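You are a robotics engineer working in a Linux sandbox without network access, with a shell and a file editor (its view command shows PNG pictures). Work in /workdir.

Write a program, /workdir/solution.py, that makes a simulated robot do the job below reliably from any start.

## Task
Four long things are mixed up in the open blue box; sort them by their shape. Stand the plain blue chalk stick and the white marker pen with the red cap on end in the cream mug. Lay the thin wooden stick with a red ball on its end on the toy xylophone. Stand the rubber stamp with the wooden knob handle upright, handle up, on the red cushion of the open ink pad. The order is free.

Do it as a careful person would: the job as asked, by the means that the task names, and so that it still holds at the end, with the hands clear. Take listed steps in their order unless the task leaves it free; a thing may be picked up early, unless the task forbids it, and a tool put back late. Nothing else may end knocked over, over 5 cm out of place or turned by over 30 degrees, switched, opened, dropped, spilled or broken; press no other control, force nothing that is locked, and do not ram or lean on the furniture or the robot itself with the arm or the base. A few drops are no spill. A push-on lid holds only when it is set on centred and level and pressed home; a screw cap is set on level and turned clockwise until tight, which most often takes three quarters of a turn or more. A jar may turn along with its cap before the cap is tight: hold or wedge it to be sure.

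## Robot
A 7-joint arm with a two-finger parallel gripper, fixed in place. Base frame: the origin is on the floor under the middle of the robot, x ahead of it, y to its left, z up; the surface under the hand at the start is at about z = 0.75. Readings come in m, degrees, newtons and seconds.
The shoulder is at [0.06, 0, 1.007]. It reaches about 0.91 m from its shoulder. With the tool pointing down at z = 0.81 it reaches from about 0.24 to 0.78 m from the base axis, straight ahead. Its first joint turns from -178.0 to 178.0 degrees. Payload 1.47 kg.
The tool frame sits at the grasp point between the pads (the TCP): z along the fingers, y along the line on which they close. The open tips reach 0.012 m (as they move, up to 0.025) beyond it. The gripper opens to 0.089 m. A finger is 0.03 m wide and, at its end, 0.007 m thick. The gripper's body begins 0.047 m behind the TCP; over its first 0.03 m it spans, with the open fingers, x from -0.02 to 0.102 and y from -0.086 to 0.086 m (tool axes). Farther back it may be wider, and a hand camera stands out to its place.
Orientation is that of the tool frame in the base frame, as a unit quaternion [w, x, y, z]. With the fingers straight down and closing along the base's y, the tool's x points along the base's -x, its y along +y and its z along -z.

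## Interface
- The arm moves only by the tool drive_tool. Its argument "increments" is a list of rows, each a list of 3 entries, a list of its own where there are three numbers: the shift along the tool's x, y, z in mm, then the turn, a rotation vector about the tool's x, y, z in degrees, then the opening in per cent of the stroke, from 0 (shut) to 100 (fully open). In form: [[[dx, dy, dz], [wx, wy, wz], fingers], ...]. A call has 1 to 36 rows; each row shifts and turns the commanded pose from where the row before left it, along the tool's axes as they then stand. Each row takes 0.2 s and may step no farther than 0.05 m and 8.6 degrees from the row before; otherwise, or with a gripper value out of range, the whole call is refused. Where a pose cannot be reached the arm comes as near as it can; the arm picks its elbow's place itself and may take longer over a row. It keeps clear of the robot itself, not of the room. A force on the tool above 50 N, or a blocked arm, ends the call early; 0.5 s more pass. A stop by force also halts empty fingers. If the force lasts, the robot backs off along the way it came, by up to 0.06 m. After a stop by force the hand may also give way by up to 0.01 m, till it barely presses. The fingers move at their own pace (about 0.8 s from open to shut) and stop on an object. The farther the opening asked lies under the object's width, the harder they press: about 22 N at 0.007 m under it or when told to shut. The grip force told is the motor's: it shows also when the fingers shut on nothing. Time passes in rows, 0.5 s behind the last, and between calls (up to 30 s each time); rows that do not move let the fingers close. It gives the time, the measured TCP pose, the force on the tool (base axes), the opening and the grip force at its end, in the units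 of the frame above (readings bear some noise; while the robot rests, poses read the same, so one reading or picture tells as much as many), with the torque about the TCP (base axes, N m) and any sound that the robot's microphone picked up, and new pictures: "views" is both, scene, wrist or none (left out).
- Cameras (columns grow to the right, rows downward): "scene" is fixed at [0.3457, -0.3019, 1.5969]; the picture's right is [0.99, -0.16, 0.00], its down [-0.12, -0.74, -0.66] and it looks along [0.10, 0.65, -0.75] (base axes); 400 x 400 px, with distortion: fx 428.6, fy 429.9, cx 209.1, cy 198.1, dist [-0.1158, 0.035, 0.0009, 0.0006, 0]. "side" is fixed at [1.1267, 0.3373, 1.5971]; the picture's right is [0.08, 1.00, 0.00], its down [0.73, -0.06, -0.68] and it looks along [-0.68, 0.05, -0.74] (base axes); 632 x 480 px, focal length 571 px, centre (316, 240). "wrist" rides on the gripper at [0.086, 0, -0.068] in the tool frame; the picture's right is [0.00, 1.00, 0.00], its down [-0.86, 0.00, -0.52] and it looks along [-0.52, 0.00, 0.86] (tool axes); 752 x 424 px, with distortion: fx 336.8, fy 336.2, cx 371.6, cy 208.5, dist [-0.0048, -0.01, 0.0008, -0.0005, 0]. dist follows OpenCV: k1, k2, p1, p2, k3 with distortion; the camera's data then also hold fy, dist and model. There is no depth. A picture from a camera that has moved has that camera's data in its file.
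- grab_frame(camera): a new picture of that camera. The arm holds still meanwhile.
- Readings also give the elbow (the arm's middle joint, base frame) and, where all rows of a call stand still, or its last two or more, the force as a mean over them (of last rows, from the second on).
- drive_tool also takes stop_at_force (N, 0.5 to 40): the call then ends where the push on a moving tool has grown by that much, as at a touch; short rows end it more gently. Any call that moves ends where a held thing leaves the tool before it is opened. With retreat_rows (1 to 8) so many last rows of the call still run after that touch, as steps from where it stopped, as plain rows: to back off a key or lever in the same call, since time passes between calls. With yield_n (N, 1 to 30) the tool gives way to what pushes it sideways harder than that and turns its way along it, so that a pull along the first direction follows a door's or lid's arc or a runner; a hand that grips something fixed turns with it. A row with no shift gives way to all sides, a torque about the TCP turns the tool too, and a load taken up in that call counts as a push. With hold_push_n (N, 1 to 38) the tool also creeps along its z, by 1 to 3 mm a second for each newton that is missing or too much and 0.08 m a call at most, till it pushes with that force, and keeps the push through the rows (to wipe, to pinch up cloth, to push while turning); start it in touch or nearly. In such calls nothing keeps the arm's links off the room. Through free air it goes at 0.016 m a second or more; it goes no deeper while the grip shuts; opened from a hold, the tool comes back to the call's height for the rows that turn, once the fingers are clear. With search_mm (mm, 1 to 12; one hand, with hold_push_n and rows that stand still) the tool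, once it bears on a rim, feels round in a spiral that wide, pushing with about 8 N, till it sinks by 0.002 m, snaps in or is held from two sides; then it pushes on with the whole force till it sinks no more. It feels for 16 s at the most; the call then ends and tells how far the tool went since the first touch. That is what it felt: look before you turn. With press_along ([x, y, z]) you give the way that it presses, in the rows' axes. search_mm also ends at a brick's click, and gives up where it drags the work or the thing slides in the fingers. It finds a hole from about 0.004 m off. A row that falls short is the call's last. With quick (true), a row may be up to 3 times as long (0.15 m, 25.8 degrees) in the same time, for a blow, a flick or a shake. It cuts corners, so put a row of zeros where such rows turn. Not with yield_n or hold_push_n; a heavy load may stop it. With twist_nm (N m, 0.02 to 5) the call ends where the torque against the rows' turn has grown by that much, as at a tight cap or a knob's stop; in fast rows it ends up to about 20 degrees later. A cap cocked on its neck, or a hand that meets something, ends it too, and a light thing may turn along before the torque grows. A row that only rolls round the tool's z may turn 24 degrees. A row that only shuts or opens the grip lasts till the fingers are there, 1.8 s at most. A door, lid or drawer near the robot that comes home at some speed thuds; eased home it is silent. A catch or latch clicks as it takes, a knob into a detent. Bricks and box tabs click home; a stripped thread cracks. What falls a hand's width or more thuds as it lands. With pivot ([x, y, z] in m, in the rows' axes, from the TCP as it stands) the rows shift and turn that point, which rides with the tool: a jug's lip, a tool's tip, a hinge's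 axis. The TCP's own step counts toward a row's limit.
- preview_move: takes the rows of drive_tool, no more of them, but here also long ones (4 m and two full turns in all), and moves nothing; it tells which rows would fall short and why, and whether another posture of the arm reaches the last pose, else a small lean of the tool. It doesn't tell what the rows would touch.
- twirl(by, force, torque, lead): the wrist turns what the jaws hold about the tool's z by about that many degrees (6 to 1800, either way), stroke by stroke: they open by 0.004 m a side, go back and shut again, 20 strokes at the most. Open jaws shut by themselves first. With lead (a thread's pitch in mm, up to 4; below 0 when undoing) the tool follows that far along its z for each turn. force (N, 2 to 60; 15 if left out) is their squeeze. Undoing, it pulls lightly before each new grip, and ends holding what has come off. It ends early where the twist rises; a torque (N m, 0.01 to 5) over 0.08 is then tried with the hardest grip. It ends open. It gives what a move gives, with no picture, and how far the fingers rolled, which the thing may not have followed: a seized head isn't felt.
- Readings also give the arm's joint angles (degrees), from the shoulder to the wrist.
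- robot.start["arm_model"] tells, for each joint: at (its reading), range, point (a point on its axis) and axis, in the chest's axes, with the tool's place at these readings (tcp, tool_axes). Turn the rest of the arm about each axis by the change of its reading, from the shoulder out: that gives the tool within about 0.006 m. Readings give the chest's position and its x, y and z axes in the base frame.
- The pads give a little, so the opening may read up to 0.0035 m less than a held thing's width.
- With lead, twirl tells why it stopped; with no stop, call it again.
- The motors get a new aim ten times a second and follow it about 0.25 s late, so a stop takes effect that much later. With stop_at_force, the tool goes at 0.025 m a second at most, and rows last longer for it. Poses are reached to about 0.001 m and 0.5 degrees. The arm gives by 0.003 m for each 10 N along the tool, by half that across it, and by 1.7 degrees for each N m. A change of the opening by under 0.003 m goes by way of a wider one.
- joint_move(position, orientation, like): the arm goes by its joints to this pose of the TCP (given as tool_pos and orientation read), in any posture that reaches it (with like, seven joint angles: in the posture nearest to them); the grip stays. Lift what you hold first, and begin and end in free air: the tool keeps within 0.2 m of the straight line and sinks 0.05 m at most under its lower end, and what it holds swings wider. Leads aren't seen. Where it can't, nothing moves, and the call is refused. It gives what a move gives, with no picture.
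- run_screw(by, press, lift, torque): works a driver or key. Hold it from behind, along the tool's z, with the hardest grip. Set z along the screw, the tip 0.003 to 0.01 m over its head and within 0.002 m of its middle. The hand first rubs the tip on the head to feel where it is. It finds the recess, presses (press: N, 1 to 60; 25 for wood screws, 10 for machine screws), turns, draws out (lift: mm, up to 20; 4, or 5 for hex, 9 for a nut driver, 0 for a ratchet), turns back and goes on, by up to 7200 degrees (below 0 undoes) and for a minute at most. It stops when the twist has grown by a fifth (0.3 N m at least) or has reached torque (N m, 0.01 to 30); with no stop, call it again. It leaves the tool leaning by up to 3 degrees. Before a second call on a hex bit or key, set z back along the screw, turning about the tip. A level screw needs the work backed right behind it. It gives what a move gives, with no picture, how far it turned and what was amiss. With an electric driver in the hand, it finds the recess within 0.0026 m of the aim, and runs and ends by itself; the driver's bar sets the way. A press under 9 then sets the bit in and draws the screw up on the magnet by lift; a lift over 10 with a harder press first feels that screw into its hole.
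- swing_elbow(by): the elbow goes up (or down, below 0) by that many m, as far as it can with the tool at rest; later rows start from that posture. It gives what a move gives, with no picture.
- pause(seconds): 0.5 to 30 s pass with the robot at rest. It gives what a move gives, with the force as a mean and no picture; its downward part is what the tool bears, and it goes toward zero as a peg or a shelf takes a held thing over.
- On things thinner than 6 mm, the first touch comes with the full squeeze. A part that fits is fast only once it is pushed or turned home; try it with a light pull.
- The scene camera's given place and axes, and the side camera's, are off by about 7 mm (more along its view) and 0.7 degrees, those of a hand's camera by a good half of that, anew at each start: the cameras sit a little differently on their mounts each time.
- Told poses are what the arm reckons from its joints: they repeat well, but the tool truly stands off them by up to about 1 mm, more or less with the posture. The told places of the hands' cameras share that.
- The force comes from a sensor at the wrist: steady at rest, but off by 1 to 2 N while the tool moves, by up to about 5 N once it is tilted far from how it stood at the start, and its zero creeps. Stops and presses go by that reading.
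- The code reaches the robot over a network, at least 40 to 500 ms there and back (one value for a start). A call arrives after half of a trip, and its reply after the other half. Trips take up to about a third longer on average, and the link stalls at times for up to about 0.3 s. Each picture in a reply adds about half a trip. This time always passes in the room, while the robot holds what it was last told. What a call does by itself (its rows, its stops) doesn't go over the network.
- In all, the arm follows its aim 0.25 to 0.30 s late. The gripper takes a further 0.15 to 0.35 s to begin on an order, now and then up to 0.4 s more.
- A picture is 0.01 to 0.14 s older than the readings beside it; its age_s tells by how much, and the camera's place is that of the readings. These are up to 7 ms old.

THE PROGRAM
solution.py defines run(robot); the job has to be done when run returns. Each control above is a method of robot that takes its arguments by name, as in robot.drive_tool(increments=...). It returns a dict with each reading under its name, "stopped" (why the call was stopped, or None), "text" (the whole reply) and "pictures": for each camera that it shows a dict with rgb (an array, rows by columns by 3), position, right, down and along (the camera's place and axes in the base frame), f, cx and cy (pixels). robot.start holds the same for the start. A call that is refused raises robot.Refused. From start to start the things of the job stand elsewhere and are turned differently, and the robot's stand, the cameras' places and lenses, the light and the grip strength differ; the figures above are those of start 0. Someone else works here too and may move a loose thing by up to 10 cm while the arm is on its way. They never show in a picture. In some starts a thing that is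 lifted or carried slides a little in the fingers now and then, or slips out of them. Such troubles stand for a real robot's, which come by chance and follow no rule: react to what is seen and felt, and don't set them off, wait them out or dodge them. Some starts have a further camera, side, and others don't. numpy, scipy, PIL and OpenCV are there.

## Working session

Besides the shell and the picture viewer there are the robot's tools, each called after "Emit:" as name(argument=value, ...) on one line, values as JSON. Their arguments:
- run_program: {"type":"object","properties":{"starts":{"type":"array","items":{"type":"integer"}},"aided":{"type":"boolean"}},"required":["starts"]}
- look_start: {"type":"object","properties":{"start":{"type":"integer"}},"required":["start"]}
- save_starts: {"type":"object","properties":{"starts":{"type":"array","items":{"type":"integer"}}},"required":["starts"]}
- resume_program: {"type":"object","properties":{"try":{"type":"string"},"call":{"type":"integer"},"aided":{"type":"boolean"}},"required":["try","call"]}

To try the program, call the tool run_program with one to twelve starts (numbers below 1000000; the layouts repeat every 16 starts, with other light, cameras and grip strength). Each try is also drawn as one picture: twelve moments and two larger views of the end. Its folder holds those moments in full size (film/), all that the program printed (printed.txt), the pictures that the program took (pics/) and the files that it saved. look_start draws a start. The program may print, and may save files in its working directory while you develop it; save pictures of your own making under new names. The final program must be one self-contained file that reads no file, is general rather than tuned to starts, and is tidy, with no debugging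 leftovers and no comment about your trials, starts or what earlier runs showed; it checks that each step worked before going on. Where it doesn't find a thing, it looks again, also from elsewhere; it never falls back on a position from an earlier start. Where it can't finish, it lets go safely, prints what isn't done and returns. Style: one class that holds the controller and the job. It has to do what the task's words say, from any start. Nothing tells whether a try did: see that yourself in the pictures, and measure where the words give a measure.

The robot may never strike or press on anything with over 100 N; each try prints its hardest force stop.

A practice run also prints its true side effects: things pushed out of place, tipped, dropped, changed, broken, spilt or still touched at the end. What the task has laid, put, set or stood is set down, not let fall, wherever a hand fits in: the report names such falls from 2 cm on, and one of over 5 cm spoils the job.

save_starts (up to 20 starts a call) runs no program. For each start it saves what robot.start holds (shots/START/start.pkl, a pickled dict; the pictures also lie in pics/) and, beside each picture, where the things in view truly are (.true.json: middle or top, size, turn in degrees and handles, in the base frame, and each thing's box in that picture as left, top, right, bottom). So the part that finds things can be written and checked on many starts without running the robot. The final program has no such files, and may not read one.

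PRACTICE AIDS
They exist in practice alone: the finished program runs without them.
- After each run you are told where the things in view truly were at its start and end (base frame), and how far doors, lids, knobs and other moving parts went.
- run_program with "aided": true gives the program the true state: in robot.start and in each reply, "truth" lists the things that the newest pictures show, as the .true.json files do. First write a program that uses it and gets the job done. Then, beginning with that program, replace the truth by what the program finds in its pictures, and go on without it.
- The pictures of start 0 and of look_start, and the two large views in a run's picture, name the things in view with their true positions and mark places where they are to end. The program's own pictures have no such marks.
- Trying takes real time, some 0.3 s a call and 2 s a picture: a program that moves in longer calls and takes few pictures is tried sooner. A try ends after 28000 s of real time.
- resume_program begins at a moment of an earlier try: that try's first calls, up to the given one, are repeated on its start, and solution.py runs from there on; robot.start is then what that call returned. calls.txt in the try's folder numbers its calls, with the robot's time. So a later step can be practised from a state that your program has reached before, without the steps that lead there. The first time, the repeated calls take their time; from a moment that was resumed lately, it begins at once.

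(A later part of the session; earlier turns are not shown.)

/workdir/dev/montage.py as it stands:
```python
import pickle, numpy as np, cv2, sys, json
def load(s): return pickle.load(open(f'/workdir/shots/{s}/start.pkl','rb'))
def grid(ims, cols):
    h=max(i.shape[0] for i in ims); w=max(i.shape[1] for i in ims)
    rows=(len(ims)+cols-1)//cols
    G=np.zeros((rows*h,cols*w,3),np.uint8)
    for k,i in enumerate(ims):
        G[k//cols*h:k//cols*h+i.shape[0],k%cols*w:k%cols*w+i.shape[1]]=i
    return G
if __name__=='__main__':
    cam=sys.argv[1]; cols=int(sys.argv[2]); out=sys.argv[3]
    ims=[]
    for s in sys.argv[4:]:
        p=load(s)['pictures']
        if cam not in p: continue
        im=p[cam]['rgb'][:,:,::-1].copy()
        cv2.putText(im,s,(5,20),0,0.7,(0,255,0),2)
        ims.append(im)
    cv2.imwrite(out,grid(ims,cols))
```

```bash
cd /workdir; ls runs/002_start0 runs/002_start0/pics; head -c 6000 runs/002_start0/printed.txt | cut -c1-700 | head -50; cat runs/002_start0/calls.txt | cut -c1-150 | head -8
```

```text
runs/002_start0:
calls.txt
film
film.png
pics
printed.txt
solution.py

runs/002_start0/pics:
000_scene.json
000_scene.png
000_side.json
000_side.png
000_wrist.json
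000_wrist.png
002_wrist.json
002_wrist.png
019_wrist.json
019_wrist.png
021_wrist.json
021_wrist.png
022_wrist.json
022_wrist.png
023_wrist.json
023_wrist.png
024_scene.json
024_scene.png
024_wrist.json
024_wrist.png
026_wrist.json
026_wrist.png
/workdir/runs/002_start0 3.13.15 (main, Aug  5 2026, 12:25:43) [GCC 15.3.0] 2
{'stopped': None, 'clock': 0.0, 'tool_pos': [0.3841, 0.3711, 1.097], 'orientation': [0.0, 0.0, 1.0, 0.0], 'ft_force': [0.0, 0.0, 0.0], 'moment': [0.0, 0.0, 0.0], 'gripper_width': 0.0888, 'gripper_force': 0.0, 'joint angles': [48.7, 3.1, 0.2, 91.9, 0.0, 84.9, -131.1], 'elbow': [0.1048, 0.0519, 1.2969], 'chest position': [0.0001, 0.0001, 1.0069], 'chest axes': [[1.0, -0.0002, 0.0], [0.0002, 1.0, 0.0], [0.0, 0.0, 1.0]], 'truth': [{'name': 'chalk stick', 'centre': [0.485, 0.275, 0.802], 'size': [0.02, 0.031, 0.096], 'yaw': -90.0, 'tilt': 0, 'foot_top_z': [0.754, 0.85]}, {'name': 'rubber stamp', 'centre': [0.42, 0.265, 0.793], 'size': [0.062, 0.032, 0.078], 'yaw': -90.0, 'tilt': 0, 'foot_top_z': 
clock: 4.2
tool_pos: [0.4502, 0.35, 1.0197]
orientation: [-0.038, 0.953, 0.145, 0.264]
ft_force: [-0.4, 0.4, 0.4]
moment: [-0.06, -0.01, -0.03]
gripper_width: 0.0888
gripper_force: 0.1
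joint angles: [9.6, -10.4, 34.7, 128.3, -14.9, 33.6, 38.5]
elbow: [0.0449, 0.028, 1.303]
chest position: [0.0001, 0.0001, 1.0069]
chest axes: [[1.0, 0.0, 0.0], [0.0, 1.0, 0.0], [0.0, 0.0, 1.0]]
['stopped', 'text', 'clock', 'tool_pos', 'orientation', 'ft_force', 'moment', 'gripper_width', 'gripper_force', 'joint angles', 'elbow', 'chest position', 'chest axes', 'truth', 'pictures']
taken
['stopped', 'text', 'taken', 'truth', 'pictures']
would fall short: row 2 (row 2: the arm is stretched; short by 0.424 m and 0.0 degrees; no clear posture reaches the last pose from here)
['stopped', 'text', 'would fall short', 'truth', 'pictures']
7.1 [-0.0003  0.0898 -0.0004] [-0.6, 0.4, 0.6] [11.1, -17.1, 22.6, 136.3, -4.6, 30.0, 20.4]
8.5 [-0.0007 -0.0004 -0.0008] [-0.6, 0.1, 0.2] [9.6, -10.7, 34.7, 128.5, -14.6, 33.4, 38.4]
9.8 [-0.0011  0.0896 -0.0007] [-0.2, 0.3, 1.1] [11.2, -17.3, 22.5, 136.6, -4.2, 29.5, 20.3]
11.2 [ 0.0001  0.0005 -0.0003] [0.4, 0.7, 1.0] [9.3, -10.6, 34.8, 128.5, -14.6, 33.3, 38.4]
12.5 [-0.0006  0.09   -0.0004] [-0.4, 0.3, 0.6] [11.0, -17.3, 22.5, 136.6, -4.1, 29.5, 20.1]
13.9 [-0.0004  0.0001 -0.0002] [-0.3, 0.1, 0.5] [9.2, -10.7, 35.0, 128.6, -14.5, 33.3, 38.3]
15.4 [-0.0007  0.09   -0.0002] [-0.1, 0.4, 0.6] [10.8, -17.2, 22.8, 136.5, -4.1, 29.6, 20.3]
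16.7 [ 0.0003 -0.     -0.0001] [-0.4, 0.5, 0.6] [9.0, -10.5, 35.2, 128.4, -14.6, 33.3, 38.4]
18.1 [-0.0009  0.0894 -0.0004] [-0.2, 0.3, 1.0] [10.8, -17.2, 22.9, 136.6, -4.0, 29.5, 20.2]
19.4 [ 0.      0.0004 -0.0005] [-0.1, 0.5, 0.5] [8.9, -10.7, 35.3, 128.5, -14.4, 33.3, 38.3]
clock: 19.4
tool_pos: [0.4503, 0.3497, 1.0201]
orientation: [-0.041, 0.953, 0.144, 0.264]
ft_force: [-0.1, 0.5, 0.5]
moment: [-0.06, 0.01, -0.04]
gripper_width: 0.0888
gripper_force: 0.1
joint angles: [8.9, -10.7, 35.3, 128.5, -14.4, 33.3, 38.3]
elbow: [0.0431, 0.0278, 1.3029]
joints allow a turn about the tool's z of: [180.0, -220.0]
chest position: [0.0001, 0.0001, 1.0069]
chest axes: [[1.0, 0.0, 0.0], [0.0, 1.0, 0.0], [0.0, 0.0, 1.0]]
[-0.0002  0.0002 -0.0004]
22.8 0.0441 0.1 None
24.1 0.0273 0.0 None
25.5 0.008 0.1 None
26.7 0.0 16.2 None
clock: 28.7
tool_pos: [0.4501, 0.3498, 1.02]
orientation: [-0.041, 0.953, 0.144, 0.265]
ft_force: [-0.5, 0.4, 0.8]
mean force: [-0.39, 0.37, 0.82]
1 4.2 s joint_move
2 4.3 s grab_frame
3 4.6 s preview_move
4 5.8 s pause
5 7.1 s drive_tool
6 8.5 s drive_tool
7 9.8 s drive_tool
8 11.2 s drive_tool
```

```bash
cd /workdir; cat > solution.py <<'E'
import numpy as np, pickle, time
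from scipy.spatial.transform import Rotation as Ro
np.set_printoptions(precision=4,suppress=True,linewidth=200)
def pose(r):
    q=r['orientation']; return np.array(r['tool_pos']),Ro.from_quat([*q[1:],q[0]]).as_matrix()
def quat(R):
    q=Ro.from_matrix(R).as_quat(); return [q[3],q[0],q[1],q[2]]
def frame(az,tilt):
    h=np.array([np.cos(az),np.sin(az),0]); up=np.array([0,0,1.])
    z=h*np.sin(tilt)-up*np.cos(tilt); x=h*np.cos(tilt)+up*np.sin(tilt)
    return np.c_[x,np.cross(z,x),z]
def run(robot):
    s=robot.start; m=s['arm_model']; chest=np.array(s['chest position'])
    at=np.radians(m['at']); ax=np.array(m['axis']); pt=np.array(m['point'])+chest; tcp=np.array(m['tcp'])+chest; R0=np.array(m['tool_axes']).T
    def fk(q):
        R=np.eye(3); t=np.zeros(3); A=[];P=[]
        for i in range(7):
            A.append(R@ax[i]); P.append(R@pt[i]+t)
            Ri=Ro.from_rotvec(ax[i]*(q[i]-at[i])).as_matrix(); t=R@(pt[i]-Ri@pt[i])+t; R=R@Ri
        p=R@tcp+t; A=np.array(A)
        return p,R@R0,np.r_[np.cross(A,p-np.array(P)).T,A.T*0.3]
    def ik(p,R):
        a=np.arctan2(p[1],p[0]-.06); yaw=(np.arctan2(R[1,1],R[0,1])+np.pi/2-a+np.pi)%(2*np.pi)-np.pi
        q0=np.array([a,0,0,1.6,0,1.0,-yaw]); q=q0.copy(); W=np.array([1,1,.2,1,.5,1,1])
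        for i in range(60):
            a_,b,J=fk(q); e=np.r_[p-a_,0.3*Ro.from_matrix(R@b.T).as_rotvec()]
            dq=W*(J.T@np.linalg.solve((J*W)@J.T+1e-3*np.eye(6),e)); q+=dq/max(1,abs(dq).max()/.3)
        return q,np.linalg.norm(e)
    truth={t['name']:t for t in s['truth']}
    print({k:v.get('centre',v.get('top')) for k,v in truth.items()})
    data=[]
    def view(tag,az,t,c):
        R=frame(az,np.radians(t)); p=np.array(c)-R@[0.086,0,-0.068]
        q,e=ik(p,R)
        try:
            r=robot.joint_move(position=p.tolist(),orientation=quat(R),like=np.degrees(q).tolist())
            r=robot.drive_tool(increments=[[[0,0,0],[0,0,0],100]],views='wrist')
            print(tag,r['clock'],round(e,4),np.degrees(q).round(),r['joint angles'],r['ft_force'])
        except robot.Refused as ex: print(tag,'refused',ex,e,np.degrees(q).round()); return
        data.append((tag,{k:v for k,v in r.items()}))
    def aim(tag,target,daz,t,dist):
        a=np.arctan2(target[1],target[0]-.06)+np.radians(daz)
        R=frame(a,np.radians(t)); d=R@[-0.40,0,0.917]
        view(tag,a,t,np.array(target)-d*dist)
    cen=lambda n: np.array(truth[n].get('centre',truth[n].get('top')))
    b=cen('marker pen'); ab=np.arctan2(b[1],b[0]-.06)
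    for da in (-45,0,45):
        a=ab+np.radians(da); view('survey',a,31,[.06+.5*np.cos(a),.5*np.sin(a),1.33])
    for daz,t,d in [(0,23,.33),(-80,10,.33),(80,10,.33),(0,-5,.33)]: aim('box',b+[0,0,.04],daz,t,d)
    if 'mug' in truth: aim('mug',np.r_[cen('mug')[:2],.845],0,0,.25)
    if 'toy xylophone' in truth: aim('xylo',cen('toy xylophone'),0,28,.28)
    if 'ink pad' in truth: aim('pad',cen('ink pad'),0,45,.28)
    pickle.dump(data,open('data.pkl','wb'))
E
```

```text
(no output)
```

Emit:
run_program(starts=[0,3], aided=true)

```text
start 0: the program ran to its end; ended at 38 s after 20 calls; force stops 0; side effects: none; picture: runs/003_start0/film.png
truly, at the start (base frame, m): chalk stick middle [0.485, 0.275, 0.802], turned -90.0 degrees; rubber stamp middle [0.42, 0.265, 0.793], turned -90.0 degrees; ink pad top [0.34, 0.74, 0.764], turned -135.0 degrees; marker pen middle [0.45, 0.35, 0.763], turned 0.0 degrees; xylophone mallet middle [0.45, 0.422, 0.765], turned -32.0 degrees; toy xylophone middle [0.653, 0.26, 0.771], turned -105.0 degrees; gift box middle [0.45, 0.35, 0.798], turned -90.0 degrees; mug middle [0.276, 0.163, 0.797], turned -74.0 degrees; gift box lid middle [0.599, 0.67, 0.839], turned -88.0 degrees
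truly, at the end (base frame, m): chalk stick middle [0.485, 0.275, 0.802], turned -90.0 degrees; rubber stamp middle [0.42, 0.265, 0.793], turned -90.0 degrees; ink pad top [0.34, 0.74, 0.764], turned -135.0 degrees; marker pen middle [0.45, 0.35, 0.763], turned 0.0 degrees; xylophone mallet middle [0.45, 0.422, 0.765], turned -32.0 degrees; toy xylophone middle [0.653, 0.26, 0.771], turned -105.0 degrees; ink pad middle [0.365, 0.714, 0.758], turned -135.0 degrees; gift box lid middle [0.599, 0.67, 0.839], turned -88.0 degrees; gift box middle [0.599, 0.67, 0.798], turned -88.0 degrees; gift box middle [0.45, 0.35, 0.798], turned -90.0 degrees
truly, parts that move: rear wheels turns from 0 (shut) to 360 (open) degrees: -0 at the start, -0 to -0 on the way, -0 at the end; front wheels turns from 0 (shut) to 360 (open) degrees: -0 at the start, -0 to -0 on the way, -0 at the end
{'chalk stick': [0.485, 0.275, 0.802], 'rubber stamp': [0.42, 0.265, 0.793], 'ink pad': [0.34, 0.74, 0.764], 'marker pen': [0.45, 0.35, 0.763], 'xylophone mallet': [0.45, 0.422, 0.765], 'toy xylophone': [0.653, 0.26, 0.771], 'gift box': [0.45, 0.35, 0.798], 'mug': [0.276, 0.163, 0.797], 'gift box lid': [0.599, 0.67, 0.839]}
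survey 4.4 0.0 [ -3. -23.  -0. 109.   0.  63.  -0.] [-2.4, -23.2, -0.6, 109.0, -0.2, 63.0, 0.0] [-0.1, 0.6, 0.8]
survey 7.3 0.0 [ 42. -23.  -0. 109.   0.  63.  -0.] [40.3, -23.0, 1.2, 108.7, 0.7, 63.4, -0.4] [-0.5, 0.2, 0.3]
survey 11.6 0.0 [ 87. -23.   0. 109.   0.  63.   0.] [83.9, -23.1, 2.1, 108.7, 1.4, 63.5, -1.1] [0.4, -0.1, -0.4]
box 15.9 0.0 [ 42. -17.  -0. 131.   0.  43.  -0.] [41.2, -17.1, 0.6, 131.0, 0.4, 43.3, -0.3] [-0.4, 0.2, 0.1]
box 19.6 0.0 [ 45.   8.   1.  96. -10.  75.  86.] [44.0, 7.7, 1.8, 96.1, -10.6, 75.2, 86.4] [0.4, 0.2, 0.1]
box 24.8 0.0 [ 39.   8.  -1.  96.  10.  75. -86.] [34.5, 8.0, 3.9, 95.7, 9.7, 75.7, -85.9] [-0.2, -0.4, -0.4]
box 28.4 0.0 [42. 29. -0. 66.  0. 90. -0.] [41.8, 29.3, 0.1, 65.5, 0.0, 90.4, 0.0] [0.2, 0.0, -0.1]
mug 31.8 0.0 [ 37. -39.  -0. 144.   0.  75.  -0.] [38.1, -38.7, -0.8, 143.9, -0.5, 74.8, 0.3] [0.1, 0.0, -0.2]
xylo 34.8 0.0 [ 24.   7.  -0. 123.   0.  22.  -0.] [25.9, 6.7, -2.2, 123.1, 0.1, 22.2, 0.2] [-0.2, 0.5, 0.5]
pad 37.7 0.0 [ 69.  25.  -0. 116.  -0.  -5.   0.] [69.5, 24.7, -0.4, 115.8, -1.3, -5.6, 1.3] [-0.8, 0.0, 0.1]

start 3: the program ran to its end; ended at 43 s after 20 calls; force stops 0; side effects: none; picture: runs/003_start3/film.png
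truly, at the start (base frame, m): chalk stick middle [0.537, -0.219, 0.802], turned -135.0 degrees; mug top [0.318, -0.099, 0.757], turned -56.0 degrees; rubber stamp middle [0.484, -0.18, 0.793], turned -135.0 degrees; ink pad top [0.825, 0.325, 0.764], turned -175.0 degrees; marker pen middle [0.566, -0.141, 0.763], turned -45.0 degrees; xylophone mallet middle [0.617, -0.091, 0.765], turned -77.0 degrees; toy xylophone middle [0.683, -0.287, 0.771], turned 115.0 degrees; mug middle [0.328, -0.114, 0.797], turned -56.0 degrees; gift box middle [0.566, -0.141, 0.798], turned -135.0 degrees
truly, at the end (base frame, m): chalk stick middle [0.537, -0.219, 0.802], turned -135.0 degrees; mug top [0.318, -0.099, 0.757], turned -56.0 degrees; rubber stamp middle [0.484, -0.18, 0.793], turned -135.0 degrees; ink pad top [0.825, 0.325, 0.764], turned -175.0 degrees; marker pen middle [0.566, -0.141, 0.763], turned -45.0 degrees; xylophone mallet middle [0.617, -0.091, 0.765], turned -77.0 degrees; toy xylophone middle [0.683, -0.287, 0.771], turned 115.0 degrees; ink pad middle [0.828, 0.29, 0.758], turned -175.0 degrees; gift box lid middle [0.897, -0.02, 0.839], turned -133.0 degrees; gift box middle [0.897, -0.02, 0.798], turned -133.0 degrees; packing card middle [1.068, 0.262, 0.75], turned -135.0 degrees
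truly, parts that move: rear wheels turns from 0 (shut) to 360 (open) degrees: -0 at the start, -0 to -0 on the way, -0 at the end; front wheels turns from 0 (shut) to 360 (open) degrees: -0 at the start, -0 to -0 on the way, -0 at the end
{'chalk stick': [0.537, -0.219, 0.802], 'mug': [0.328, -0.114, 0.797], 'rubber stamp': [0.484, -0.18, 0.793], 'ink pad': [0.825, 0.325, 0.764], 'marker pen': [0.566, -0.141, 0.763], 'xylophone mallet': [0.617, -0.091, 0.765], 'toy xylophone': [0.683, -0.287, 0.771], 'gift box': [0.566, -0.141, 0.798]}
survey 4.7 0.0 [-61. -23.   0. 109.  -0.  63.   0.] [-58.8, -23.2, -1.4, 109.0, -0.6, 63.1, 0.4] [0.2, 0.3, -0.2]
survey 9.4 0.0 [-16. -23.   0. 109.  -0.  63.   0.] [-15.0, -23.2, -0.3, 108.9, -0.4, 63.2, 0.2] [-0.5, -0.1, -0.2]
survey 12.6 0.0 [ 29. -23.  -0. 109.  -0.  63.   0.] [28.7, -23.2, 0.6, 108.8, 0.3, 63.3, -0.2] [-0.5, -0.1, -0.5]
box 17.5 0.0 [-16. -17.   0. 131.  -0.  43.   0.] [-15.2, -16.9, -0.4, 130.8, -0.2, 43.2, 0.3] [-0.2, -0.1, -0.1]
box 21.5 0.0 [-12.   8.   1.  96. -10.  75.  86.] [-17.1, 7.9, 5.7, 95.9, -11.1, 75.3, 87.0] [0.3, 0.4, 0.2]
box 27.2 0.0 [-19.   8.  -1.  96.  10.  75. -86.] [-23.3, 8.0, 4.2, 95.8, 9.9, 75.1, -85.7] [0.0, 0.1, -0.2]
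box 31.2 0.0 [-16.  29.   0.  65.  -0.  90.   0.] [-15.5, 29.2, -0.3, 65.7, 0.3, 89.9, -0.2] [0.1, 0.3, 0.2]
mug 35.0 0.0 [-23. -34.   0. 141.   0.  73.   0.] [-22.1, -34.1, -0.8, 141.1, -0.4, 73.1, 0.5] [-0.1, 0.0, -0.2]
xylo 38.3 0.0 [-25.  13.   0. 114.  -0.  24.   0.] [-22.0, 13.3, -2.9, 114.5, 1.6, 24.1, -1.2] [-0.3, 0.0, -0.3]
pad 43.1 0.0 [ 23.  31.  -0. 105.  -0.  -1.   0.] [23.1, 31.0, -0.2, 105.2, -0.3, -1.0, 0.3] [-0.8, 0.0, -0.8]
```

```bash
cd /workdir; df -h /workdir | tail -1; cat > dev/show.py <<'E'
import sys,pickle; sys.path.insert(0,'/workdir/dev')
from montage import *
d=pickle.load(open(sys.argv[1]+'/data.pkl','rb'))
cv2.imwrite('/workdir/dev/v.png',grid([r['pictures']['wrist']['rgb'][:,:,::-1] for t,r in d],2))
E
python3 dev/show.py runs/*_start3
```

```text
/dev/vda        252G  1.5G   80G   2% /
```

View /workdir/dev/v.png

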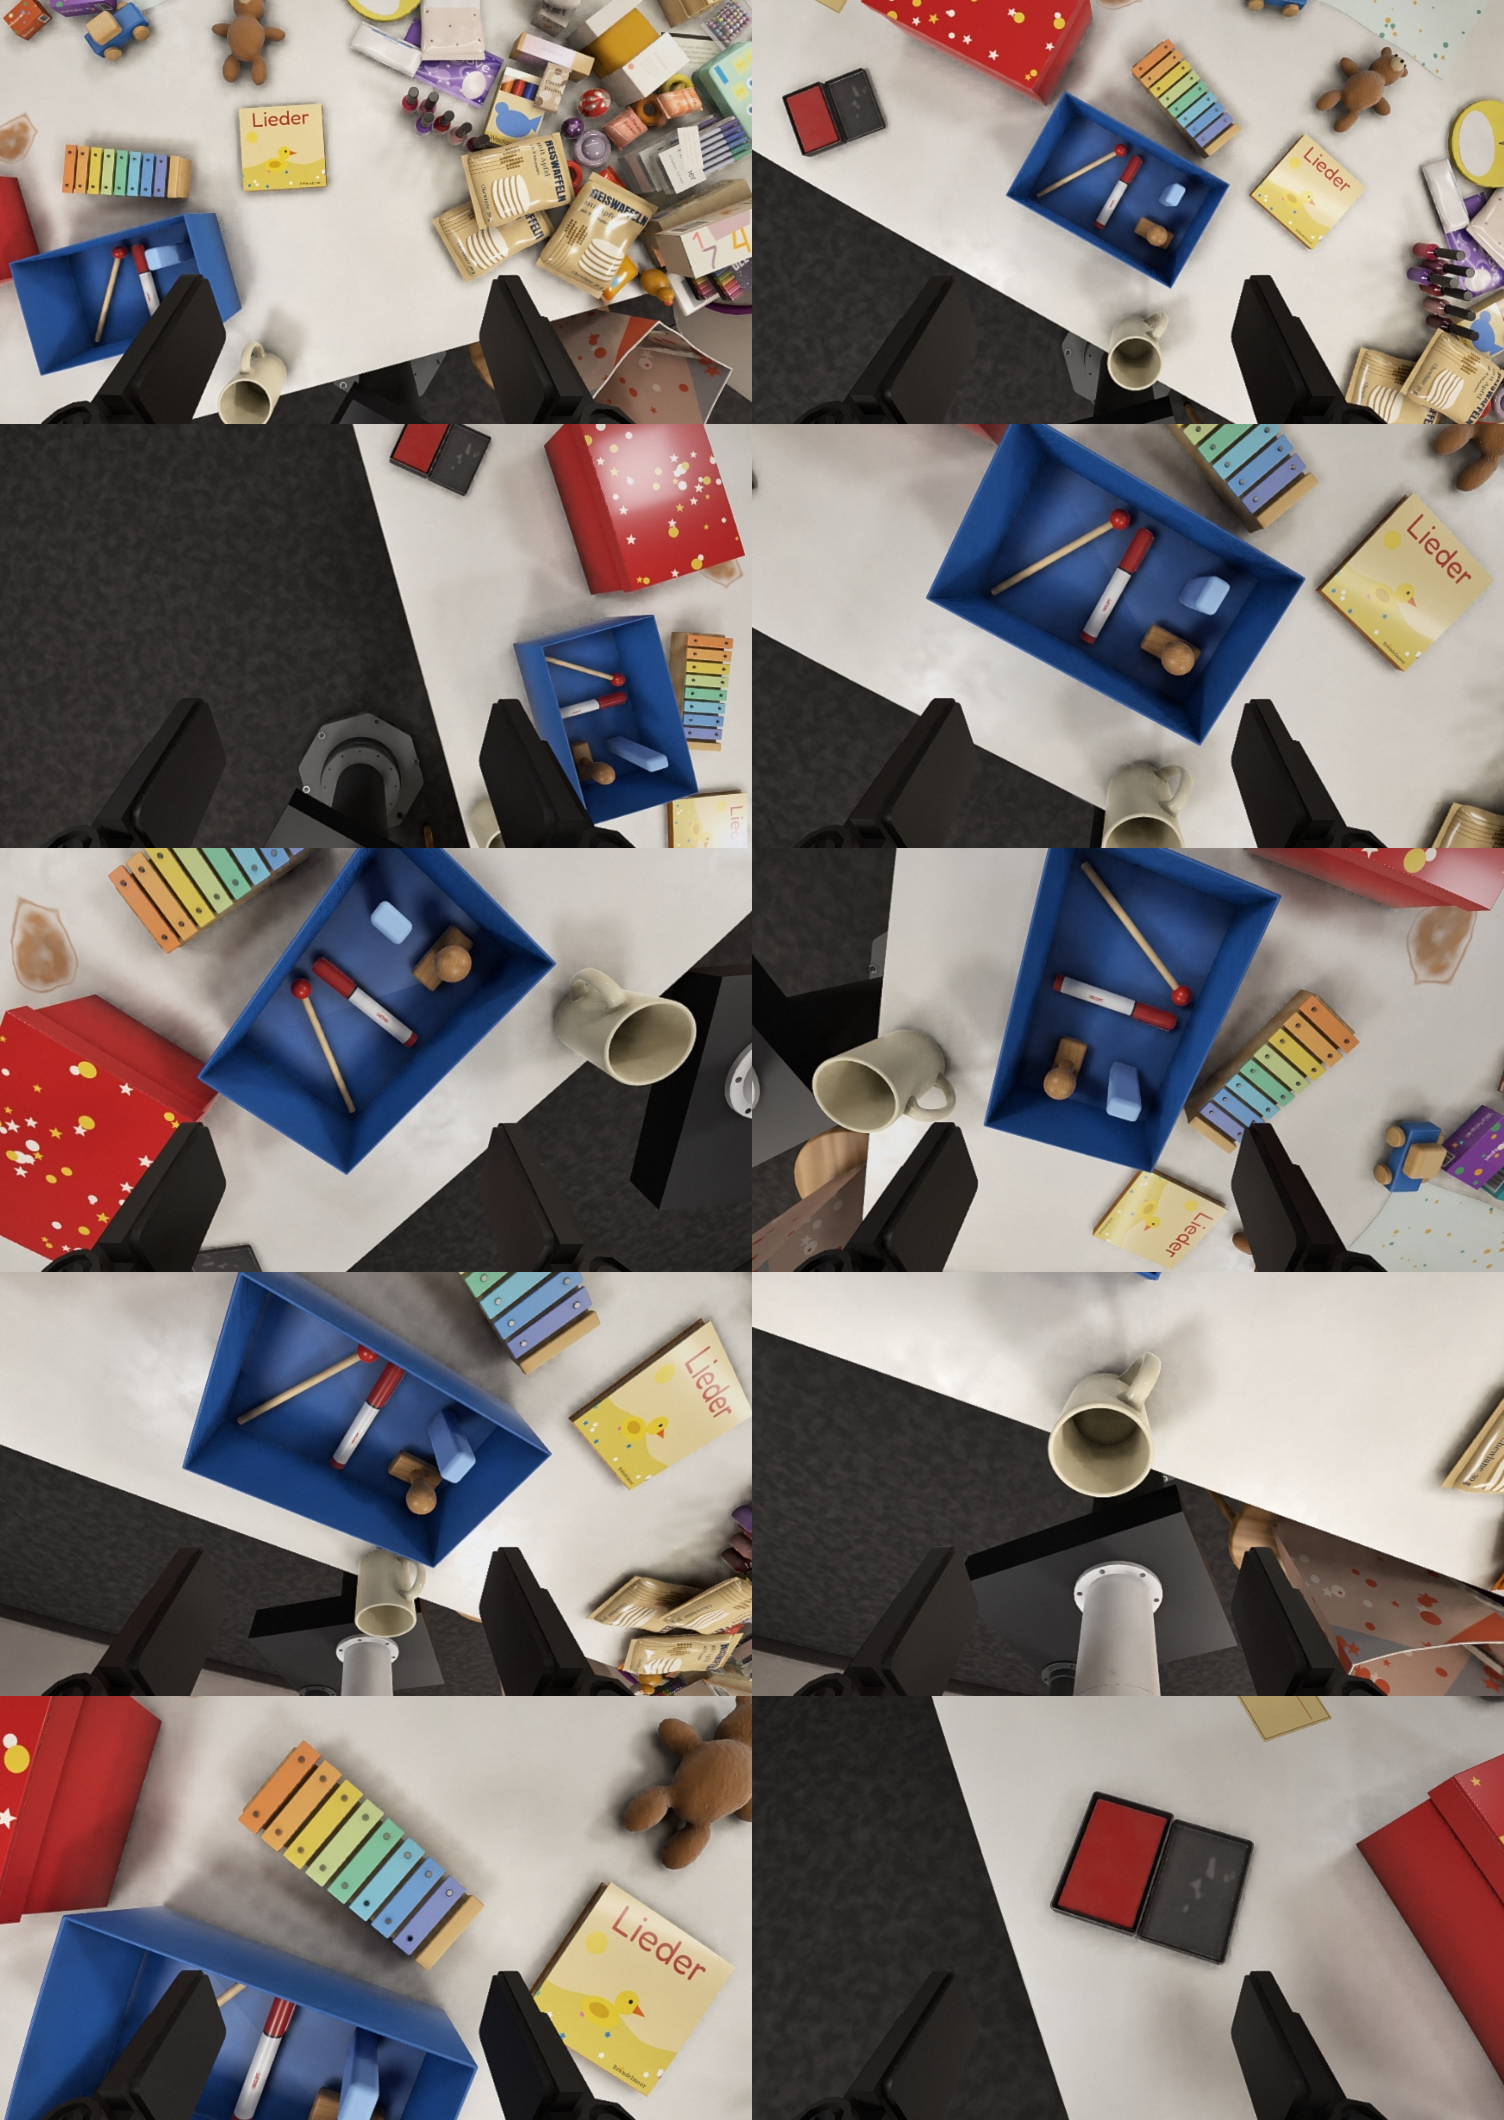

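```bash
cd /workdir; sed -i "s/^    print({k:v.get.*$//; s/^            print(tag,r\['clock'\].*$//" solution.py; cp solution.py dev/collect.py
```

```text
(no output)
```

Emit:
run_program(starts=[8,2,6,12,13,10,7,5], aided=true)

```text
start 8: the program ran to its end; ended at 38 s after 20 calls; force stops 0; side effects: none; picture: runs/004_start8/film.png
truly, at the start (base frame, m): chalk stick middle [0.485, 0.225, 0.802], turned -90.0 degrees; rubber stamp middle [0.42, 0.215, 0.793], turned -90.0 degrees; ink pad top [0.375, 0.609, 0.764], turned -112.0 degrees; marker pen middle [0.45, 0.3, 0.763], turned 0.0 degrees; xylophone mallet middle [0.45, 0.372, 0.765], turned -32.0 degrees; toy xylophone middle [0.641, 0.319, 0.771], turned 0.0 degrees; mug middle [0.238, 0.102, 0.797], turned 73.0 degrees; gift box middle [0.45, 0.3, 0.798], turned -90.0 degrees; song book middle [0.611, 0.02, 0.756], turned -102.0 degrees; nail polish bottle cap middle [0.581, -0.217, 0.795], turned -90.0 degrees; nail polish bottle cap middle [0.623, -0.205, 0.795], turned -90.0 degrees
truly, at the end (base frame, m): chalk stick middle [0.485, 0.225, 0.802], turned -90.0 degrees; rubber stamp middle [0.42, 0.215, 0.793], turned -90.0 degrees; ink pad top [0.375, 0.609, 0.764], turned -112.0 degrees; marker pen middle [0.45, 0.3, 0.763], turned 0.0 degrees; xylophone mallet middle [0.45, 0.372, 0.765], turned -32.0 degrees; toy xylophone middle [0.641, 0.319, 0.771], turned 0.0 degrees; ink pad middle [0.408, 0.595, 0.758], turned -112.0 degrees; gift box middle [0.45, 0.3, 0.798], turned -90.0 degrees; gift box lid middle [0.599, 0.62, 0.839], turned -88.0 degrees; gift box middle [0.599, 0.62, 0.798], turned -88.0 degrees; mug middle [0.238, 0.102, 0.797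], turned 73.0 degrees
truly, parts that move: rear wheels turns from 0 (shut) to 360 (open) degrees: -0 at the start, -0 to -0 on the way, -0 at the end; front wheels turns from 0 (shut) to 360 (open) degrees: -0 at the start, -0 to -0 on the way, -0 at the end

start 2: the program ran to its end; ended at 37 s after 20 calls; force stops 0; side effects: none; picture: runs/004_start2/film.png
truly, at the start (base frame, m): chalk stick middle [0.485, 0.175, 0.802], turned -90.0 degrees; mug top [0.446, -0.09, 0.757], turned -78.0 degrees; rubber stamp middle [0.42, 0.165, 0.793], turned -90.0 degrees; ink pad top [0.347, 0.535, 0.764], turned -148.0 degrees; marker pen middle [0.45, 0.25, 0.763], turned 0.0 degrees; xylophone mallet middle [0.45, 0.322, 0.765], turned -32.0 degrees; toy xylophone middle [0.681, 0.202, 0.771], turned 94.0 degrees; ink pad middle [0.366, 0.504, 0.758], turned -148.0 degrees; gift box middle [0.45, 0.25, 0.798], turned -90.0 degrees
truly, at the end (base frame, m): chalk stick middle [0.485, 0.175, 0.802], turned -90.0 degrees; mug top [0.446, -0.09, 0.757], turned -78.0 degrees; rubber stamp middle [0.42, 0.165, 0.793], turned -90.0 degrees; ink pad top [0.347, 0.535, 0.764], turned -148.0 degrees; marker pen middle [0.45, 0.25, 0.763], turned 0.0 degrees; xylophone mallet middle [0.45, 0.322, 0.765], turned -32.0 degrees; toy xylophone middle [0.681, 0.202, 0.771], turned 94.0 degrees; ink pad middle [0.366, 0.504, 0.758], turned -148.0 degrees; gift box middle [0.45, 0.25, 0.798], turned -90.0 degrees; gift box lid middle [0.599, 0.57, 0.839], turned -88.0 degrees; gift box middle [0.599, 0.57, 0.798], turned -88.0 degrees
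truly, parts that move: rear wheels turns from 0 (shut) to 360 (open) degrees: -0 at the start, -0 to -0 on the way, -0 at the end; front wheels turns from 0 (shut) to 360 (open) degrees: -0 at the start, -0 to -0 on the way, -0 at the end

start 6: the program ran to its end; ended at 36 s after 18 calls; force stops 0; side effects: none; picture: runs/004_start6/film.png
truly, at the start (base frame, m): chalk stick middle [0.485, -0.475, 0.802], turned -90.0 degrees; mug top [0.345, -0.607, 0.757], turned -75.0 degrees; rubber stamp middle [0.42, -0.485, 0.793], turned -90.0 degrees; ink pad top [0.375, 0.127, 0.764], turned -144.0 degrees; marker pen middle [0.45, -0.4, 0.763], turned 0.0 degrees; xylophone mallet middle [0.45, -0.328, 0.765], turned -32.0 degrees; toy xylophone middle [0.701, -0.372, 0.771], turned 175.0 degrees; gift box lid middle [0.599, -0.08, 0.839], turned -88.0 degrees; gift box middle [0.45, -0.4, 0.798], turned -90.0 degrees; gift box middle [0.599, -0.08, 0.798], turned -88.0 degrees
truly, at the end (base frame, m): chalk stick middle [0.485, -0.475, 0.802], turned -90.0 degrees; mug top [0.345, -0.607, 0.757], turned -75.0 degrees; rubber stamp middle [0.42, -0.485, 0.793], turned -90.0 degrees; ink pad top [0.375, 0.127, 0.764], turned -144.0 degrees; marker pen middle [0.45, -0.4, 0.763], turned 0.0 degrees; xylophone mallet middle [0.45, -0.328, 0.765], turned -32.0 degrees; toy xylophone middle [0.701, -0.372, 0.771], turned 175.0 degrees; gift box middle [0.45, -0.4, 0.798], turned -90.0 degrees; gift box lid middle [0.599, -0.08, 0.839], turned -88.0 degrees; rear wheels middle [0.866, -0.436, 0.763], turned to -0.0 degrees (shut 0.0, open 360.0); gift box middle [0.599, -0.08, 0.798], turned -88.0 degrees; wooden lorry middle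 [0.876, -0.464, 0.777], turned -70.0 degrees; front wheels middle [0.886, -0.492, 0.763], turned to -0.0 degrees (shut 0.0, open 360.0); raisin box middle [0.95, -0.311, 0.761], turned -65.0 degrees; dice game middle [0.962, -0.422, 0.765], turned -100.0 degrees; song book middle [0.611, -0.68, 0.756], turned -102.0 degrees
truly, parts that move: rear wheels turns from 0 (shut) to 360 (open) degrees: -0 at the start, -0 to -0 on the way, -0 at the end; front wheels turns from 0 (shut) to 360 (open) degrees: -0 at the start, -0 to -0 on the way, -0 at the end
mug refused it found no way there; nothing moved 0.005736503860049715 [-65.  58.   0.  23.  -0.  99.  -0.]
pad refused it found no way there; nothing moved 0.01911043597388521 [  22. -189.   -0.  203.   -0.  123.    0.]

start 12: the program ran to its end; ended at 39 s after 20 calls; force stops 0; side effects: none; picture: runs/004_start12/film.png
truly, at the start (base frame, m): chalk stick middle [0.485, 0.225, 0.802], turned -90.0 degrees; rubber stamp middle [0.42, 0.215, 0.793], turned -90.0 degrees; ink pad top [0.272, 0.532, 0.764], turned -105.0 degrees; marker pen middle [0.45, 0.3, 0.763], turned 0.0 degrees; xylophone mallet middle [0.45, 0.372, 0.765], turned -32.0 degrees; toy xylophone middle [0.719, 0.264, 0.771], turned -92.0 degrees; mug middle [0.312, 0.076, 0.797], turned -158.0 degrees; song book middle [0.611, 0.02, 0.756], turned -102.0 degrees; nail polish bottle cap middle [0.581, -0.217, 0.795], turned -90.0 degrees; nail polish bottle cap middle [0.623, -0.205, 0.795], turned -90.0 degrees; nail polish bottle cap middle [0.575, -0.247, 0.795], turned -90.0 degrees; nail polish bottle cap middle [0.608, -0.232, 0.795], turned -90.0 degrees; gift box middle [0.45, 0.3, 0.798], turned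 -90.0 degrees; nail polish bottle cap middle [0.551, -0.268, 0.795], turned -90.0 degrees; nail polish bottle middle [0.581, -0.217, 0.786], turned -90.0 degrees; nail polish bottle cap middle [0.527, -0.289, 0.795], turned -90.0 degrees
truly, at the end (base frame, m): chalk stick middle [0.485, 0.225, 0.802], turned -90.0 degrees; rubber stamp middle [0.42, 0.215, 0.793], turned -90.0 degrees; ink pad top [0.272, 0.532, 0.764], turned -105.0 degrees; marker pen middle [0.45, 0.3, 0.763], turned 0.0 degrees; xylophone mallet middle [0.45, 0.372, 0.765], turned -32.0 degrees; toy xylophone middle [0.719, 0.264, 0.771], turned -92.0 degrees; ink pad middle [0.307, 0.522, 0.758], turned -105.0 degrees; gift box middle [0.45, 0.3, 0.798], turned -90.0 degrees; mug middle [0.312, 0.076, 0.797], turned -158.0 degrees; gift box lid middle [0.599, 0.62, 0.839], turned -88.0 degrees; gift box middle [0.599, 0.62, 0.798], turned -88.0 degrees
truly, parts that move: rear wheels turns from 0 (shut) to 360 (open) degrees: -0 at the start, -0 to -0 on the way, -0 at the end; front wheels turns from 0 (shut) to 360 (open) degrees: -0 at the start, -0 to -0 on the way, -0 at the end

start 13: the program ran to its end; ended at 41 s after 20 calls; force stops 0; side effects: none; picture: runs/004_start13/film.png
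truly, at the start (base frame, m): chalk stick middle [0.485, 0.175, 0.802], turned -90.0 degrees; mug top [0.333, -0.018, 0.757], turned -16.0 degrees; rubber stamp middle [0.42, 0.165, 0.793], turned -90.0 degrees; ink pad top [0.291, 0.584, 0.764], turned -45.0 degrees; marker pen middle [0.45, 0.25, 0.763], turned 0.0 degrees; xylophone mallet middle [0.45, 0.322, 0.765], turned -32.0 degrees; toy xylophone middle [0.702, 0.295, 0.771], turned 146.0 degrees; gift box middle [0.45, 0.25, 0.798], turned -90.0 degrees; mug middle [0.35, -0.023, 0.797], turned -16.0 degrees; gift box lid middle [0.599, 0.57, 0.839], turned -88.0 degrees; song book middle [0.611, -0.03, 0.756], turned -102.0 degrees
truly, at the end (base frame, m): chalk stick middle [0.485, 0.175, 0.802], turned -90.0 degrees; mug top [0.333, -0.018, 0.757], turned -16.0 degrees; rubber stamp middle [0.42, 0.165, 0.793], turned -90.0 degrees; ink pad top [0.291, 0.584, 0.764], turned -45.0 degrees; marker pen middle [0.45, 0.25, 0.763], turned 0.0 degrees; xylophone mallet middle [0.45, 0.322, 0.765], turned -32.0 degrees; toy xylophone middle [0.702, 0.295, 0.771], turned 146.0 degrees; ink pad middle [0.316, 0.61, 0.758], turned -45.0 degrees; gift box middle [0.45, 0.25, 0.798], turned -90.0 degrees; gift box lid middle [0.599, 0.57, 0.839], turned -88.0 degrees; gift box middle [0.599, 0.57, 0.798], turned -88.0 degrees
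truly, parts that move: rear wheels turns from 0 (shut) to 360 (open) degrees: -0 at the start, -0 to -0 on the way, -0 at the end; front wheels turns from 0 (shut) to 360 (open) degrees: -0 at the start, -0 to -0 on the way, -0 at the end

start 10: the program ran to its end; ended at 36 s after 20 calls; force stops 0; side effects: none; picture: runs/004_start10/film.png
truly, at the start (base frame, m): chalk stick middle [0.485, 0.225, 0.802], turned -90.0 degrees; mug top [0.291, 0.088, 0.757], turned 165.0 degrees; rubber stamp middle [0.42, 0.215, 0.793], turned -90.0 degrees; ink pad top [0.397, 0.734, 0.764], turned 41.0 degrees; marker pen middle [0.45, 0.3, 0.763], turned 0.0 degrees; xylophone mallet middle [0.45, 0.372, 0.765], turned -32.0 degrees; toy xylophone middle [0.697, 0.229, 0.771], turned 127.0 degrees; mug middle [0.274, 0.093, 0.797], turned 165.0 degrees; nail polish bottle cap middle [0.581, -0.217, 0.795], turned -90.0 degrees; song book middle [0.611, 0.02, 0.756], turned -102.0 degrees; nail polish bottle cap middle [0.575, -0.247, 0.795], turned -90.0 degrees; nail polish bottle cap middle [0.551, -0.268, 0.795], turned -90.0 degrees; nail polish bottle cap middle [0.623, -0.205, 0.795], turned -90.0 degrees; nail polish bottle cap middle [0.527, -0.289, 0.795], turned -90.0 degrees; nail polish bottle cap middle [0.608, -0.232, 0.795], turned -90.0 degrees; nail polish bottle middle [0.581, -0.217, 0.786], turned -90.0 degrees
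truly, at the end (base frame, m): chalk stick middle [0.485, 0.225, 0.802], turned -90.0 degrees; rubber stamp middle [0.42, 0.215, 0.793], turned -90.0 degrees; ink pad top [0.397, 0.734, 0.764], turned 41.0 degrees; marker pen middle [0.45, 0.3, 0.763], turned 0.0 degrees; xylophone mallet middle [0.45, 0.372, 0.765], turned -32.0 degrees; toy xylophone middle [0.697, 0.229, 0.771], turned 127.0 degrees; ink pad middle [0.373, 0.761, 0.758], turned 41.0 degrees; gift box lid middle [0.599, 0.62, 0.839], turned -88.0 degrees; gift box middle [0.599, 0.62, 0.798], turned -88.0 degrees; gift box middle [0.45, 0.3, 0.798], turned -90.0 degrees; packing card middle [0.52, 0.94, 0.75], turned -90.0 degrees
truly, parts that move: rear wheels turns from 0 (shut) to 360 (open) degrees: -0 at the start, -0 to -0 on the way, -0 at the end; front wheels turns from 0 (shut) to 360 (open) degrees: -0 at the start, -0 to -0 on the way, -0 at the end

start 7: the program ran to its end; ended at 41 s after 20 calls; force stops 0; side effects: none; picture: runs/004_start7/film.png
truly, at the start (base frame, m): chalk stick middle [0.535, 0.225, 0.802], turned -90.0 degrees; mug top [0.296, -0.047, 0.757], turned -37.0 degrees; rubber stamp middle [0.47, 0.215, 0.793], turned -90.0 degrees; ink pad top [0.332, 0.387, 0.764], turned 10.0 degrees; marker pen middle [0.5, 0.3, 0.763], turned 0.0 degrees; xylophone mallet middle [0.5, 0.372, 0.765], turned -32.0 degrees; toy xylophone middle [0.734, 0.332, 0.771], turned 174.0 degrees; gift box middle [0.5, 0.3, 0.798], turned -90.0 degrees; ink pad middle [0.326, 0.423, 0.758], turned 10.0 degrees; song book middle [0.661, 0.02, 0.756], turned -102.0 degrees; mug middle [0.31, -0.058, 0.797], turned -37.0 degrees
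truly, at the end (base frame, m): chalk stick middle [0.535, 0.225, 0.802], turned -90.0 degrees; mug top [0.296, -0.047, 0.757], turned -37.0 degrees; rubber stamp middle [0.47, 0.215, 0.793], turned -90.0 degrees; ink pad top [0.332, 0.387, 0.764], turned 10.0 degrees; marker pen middle [0.5, 0.3, 0.763], turned 0.0 degrees; xylophone mallet middle [0.5, 0.372, 0.765], turned -32.0 degrees; toy xylophone middle [0.734, 0.332, 0.771], turned 174.0 degrees; ink pad middle [0.326, 0.423, 0.758], turned 10.0 degrees; gift box middle [0.5, 0.3, 0.798], turned -90.0 degrees; mug middle [0.31, -0.058, 0.797], turned -37.0 degrees
truly, parts that move: rear wheels turns from 0 (shut) to 360 (open) degrees: -0 at the start, -0 to -0 on the way, -0 at the end; front wheels turns from 0 (shut) to 360 (open) degrees: -0 at the start, -0 to -0 on the way, -0 at the end

start 5: the program ran to its end; ended at 37 s after 20 calls; force stops 0; side effects: none; picture: runs/004_start5/film.png
truly, at the start (base frame, m): chalk stick middle [0.485, 0.175, 0.802], turned -90.0 degrees; mug top [0.389, -0.079, 0.757], turned -104.0 degrees; rubber stamp middle [0.42, 0.165, 0.793], turned -90.0 degrees; ink pad top [0.365, 0.662, 0.764], turned -166.0 degrees; marker pen middle [0.45, 0.25, 0.763], turned 0.0 degrees; xylophone mallet middle [0.45, 0.322, 0.765], turned -32.0 degrees; toy xylophone middle [0.708, 0.191, 0.771], turned 87.0 degrees; gift box middle [0.45, 0.25, 0.798], turned -90.0 degrees
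truly, at the end (base frame, m): chalk stick middle [0.485, 0.175, 0.802], turned -90.0 degrees; mug top [0.389, -0.079, 0.757], turned -104.0 degrees; rubber stamp middle [0.42, 0.165, 0.793], turned -90.0 degrees; ink pad top [0.365, 0.662, 0.764], turned -166.0 degrees; marker pen middle [0.45, 0.25, 0.763], turned 0.0 degrees; xylophone mallet middle [0.45, 0.322, 0.765], turned -32.0 degrees; toy xylophone middle [0.708, 0.191, 0.771], turned 87.0 degrees; ink pad middle [0.373, 0.627, 0.758], turned -166.0 degrees; gift box lid middle [0.599, 0.57, 0.839], turned -88.0 degrees; gift box middle [0.599, 0.57, 0.798], turned -88.0 degrees; gift box middle [0.45, 0.25, 0.798], turned -90.0 degrees; packing card middle [0.52, 0.89, 0.75], turned -90.0 degrees
truly, parts that move: rear wheels turns from 0 (shut) to 360 (open) degrees: -0 at the start, -0 to -0 on the way, -0 at the end; front wheels turns from 0 (shut) to 360 (open) degrees: -0 at the start, -0 to -0 on the way, -0 at the end
```

Emit:
save_starts(starts=[20,21,22,23,24,25,26,27,28,29,30,31,32,33,34,35,36,37,38,39])

```text
shots/20: start.pkl, pics/000_scene.true.json, pics/000_wrist.true.json, pics/000_side.true.json
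shots/21: start.pkl, pics/000_scene.true.json, pics/000_wrist.true.json, pics/000_side.true.json
shots/22: start.pkl, pics/000_scene.true.json, pics/000_wrist.true.json, pics/000_side.true.json
shots/23: start.pkl, pics/000_scene.true.json, pics/000_wrist.true.json, pics/000_side.true.json
shots/24: start.pkl, pics/000_scene.true.json, pics/000_wrist.true.json, pics/000_side.true.json
shots/25: start.pkl, pics/000_scene.true.json, pics/000_wrist.true.json, pics/000_side.true.json
shots/26: start.pkl, pics/000_scene.true.json, pics/000_wrist.true.json, pics/000_side.true.json
shots/27: start.pkl, pics/000_scene.true.json, pics/000_wrist.true.json, pics/000_side.true.json
shots/28: start.pkl, pics/000_scene.true.json, pics/000_wrist.true.json, pics/000_side.true.json
shots/29: start.pkl, pics/000_scene.true.json, pics/000_wrist.true.json, pics/000_side.true.json
shots/30: start.pkl, pics/000_scene.true.json, pics/000_wrist.true.json, pics/000_side.true.json
shots/31: start.pkl, pics/000_scene.true.json, pics/000_wrist.true.json, pics/000_side.true.json
shots/32: start.pkl, pics/000_scene.true.json, pics/000_wrist.true.json, pics/000_side.true.json
shots/33: start.pkl, pics/000_scene.true.json, pics/000_wrist.true.json, pics/000_side.true.json
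shots/34: start.pkl, pics/000_scene.true.json, pics/000_wrist.true.json, pics/000_side.true.json
shots/35: start.pkl, pics/000_scene.true.json, pics/000_wrist.true.json, pics/000_side.true.json
shots/36: start.pkl, pics/000_scene.true.json, pics/000_wrist.true.json, pics/000_side.true.json
shots/37: start.pkl, pics/000_scene.true.json, pics/000_wrist.true.json, pics/000_side.true.json
shots/38: start.pkl, pics/000_scene.true.json, pics/000_wrist.true.json, pics/000_side.true.json
shots/39: start.pkl, pics/000_scene.true.json, pics/000_wrist.true.json, pics/000_side.true.json
```

Emit:
save_starts(starts=[40,41,42,43,44,45,46,47,48,49,50,51,52,53,54,55,56,57,58,59])

```text
shots/40: start.pkl, pics/000_scene.true.json, pics/000_wrist.true.json, pics/000_side.true.json
shots/41: start.pkl, pics/000_scene.true.json, pics/000_wrist.true.json, pics/000_side.true.json
shots/42: start.pkl, pics/000_scene.true.json, pics/000_wrist.true.json, pics/000_side.true.json
shots/43: start.pkl, pics/000_scene.true.json, pics/000_wrist.true.json, pics/000_side.true.json
shots/44: start.pkl, pics/000_scene.true.json, pics/000_wrist.true.json, pics/000_side.true.json
shots/45: start.pkl, pics/000_scene.true.json, pics/000_wrist.true.json, pics/000_side.true.json
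shots/46: start.pkl, pics/000_scene.true.json, pics/000_wrist.true.json, pics/000_side.true.json
shots/47: start.pkl, pics/000_scene.true.json, pics/000_wrist.true.json, pics/000_side.true.json
shots/48: start.pkl, pics/000_scene.true.json, pics/000_wrist.true.json, pics/000_side.true.json
shots/49: start.pkl, pics/000_scene.true.json, pics/000_wrist.true.json, pics/000_side.true.json
shots/50: start.pkl, pics/000_scene.true.json, pics/000_wrist.true.json, pics/000_side.true.json
shots/51: start.pkl, pics/000_scene.true.json, pics/000_wrist.true.json, pics/000_side.true.json
shots/52: start.pkl, pics/000_scene.true.json, pics/000_wrist.true.json, pics/000_side.true.json
shots/53: start.pkl, pics/000_scene.true.json, pics/000_wrist.true.json, pics/000_side.true.json
shots/54: start.pkl, pics/000_scene.true.json, pics/000_wrist.true.json, pics/000_side.true.json
shots/55: start.pkl, pics/000_scene.true.json, pics/000_wrist.true.json, pics/000_side.true.json
shots/56: start.pkl, pics/000_scene.true.json, pics/000_wrist.true.json, pics/000_side.true.json
shots/57: start.pkl, pics/000_scene.true.json, pics/000_wrist.true.json, pics/000_side.true.json
shots/58: start.pkl, pics/000_scene.true.json, pics/000_wrist.true.json, pics/000_side.true.json
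shots/59: start.pkl, pics/000_scene.true.json, pics/000_wrist.true.json, pics/000_side.true.json
```

```bash
cd /workdir; ls runs shots | tr '\n' ' '; cat > dev/a3.py <<'E'
import sys,glob; sys.path.insert(0,'dev')
from montage import *
ims=[]
for d in sorted(glob.glob('runs/00[34]_*/data.pkl')):
    D=pickle.load(open(d,'rb'))
    im=[r for t,r in D if t=='box'][0]['pictures']['wrist']['rgb'][10:330,170:570,::-1].copy()
    cv2.putText(im,d[9:-9],(5,20),0,0.7,(0,255,0),2); ims.append(im)
cv2.imwrite('dev/v.png',grid(ims,4))
E
python3 dev/a3.py
```

```text
runs: 002_start0 003_start0 003_start3 004_start10 004_start12 004_start13 004_start2 004_start5 004_start6 004_start7 004_start8  shots: 0 1 10 11 12 13 14 15 16 17 18 19 2 20 21 22 23 24 25 26 27 28 29 3 30 31 32 33 34 35 36 37 38 39 4 40 41 42 43 44 45 46 47 48 49 5 50 51 52 53 54 55 56 57 58 59 6 7 8 9 
```

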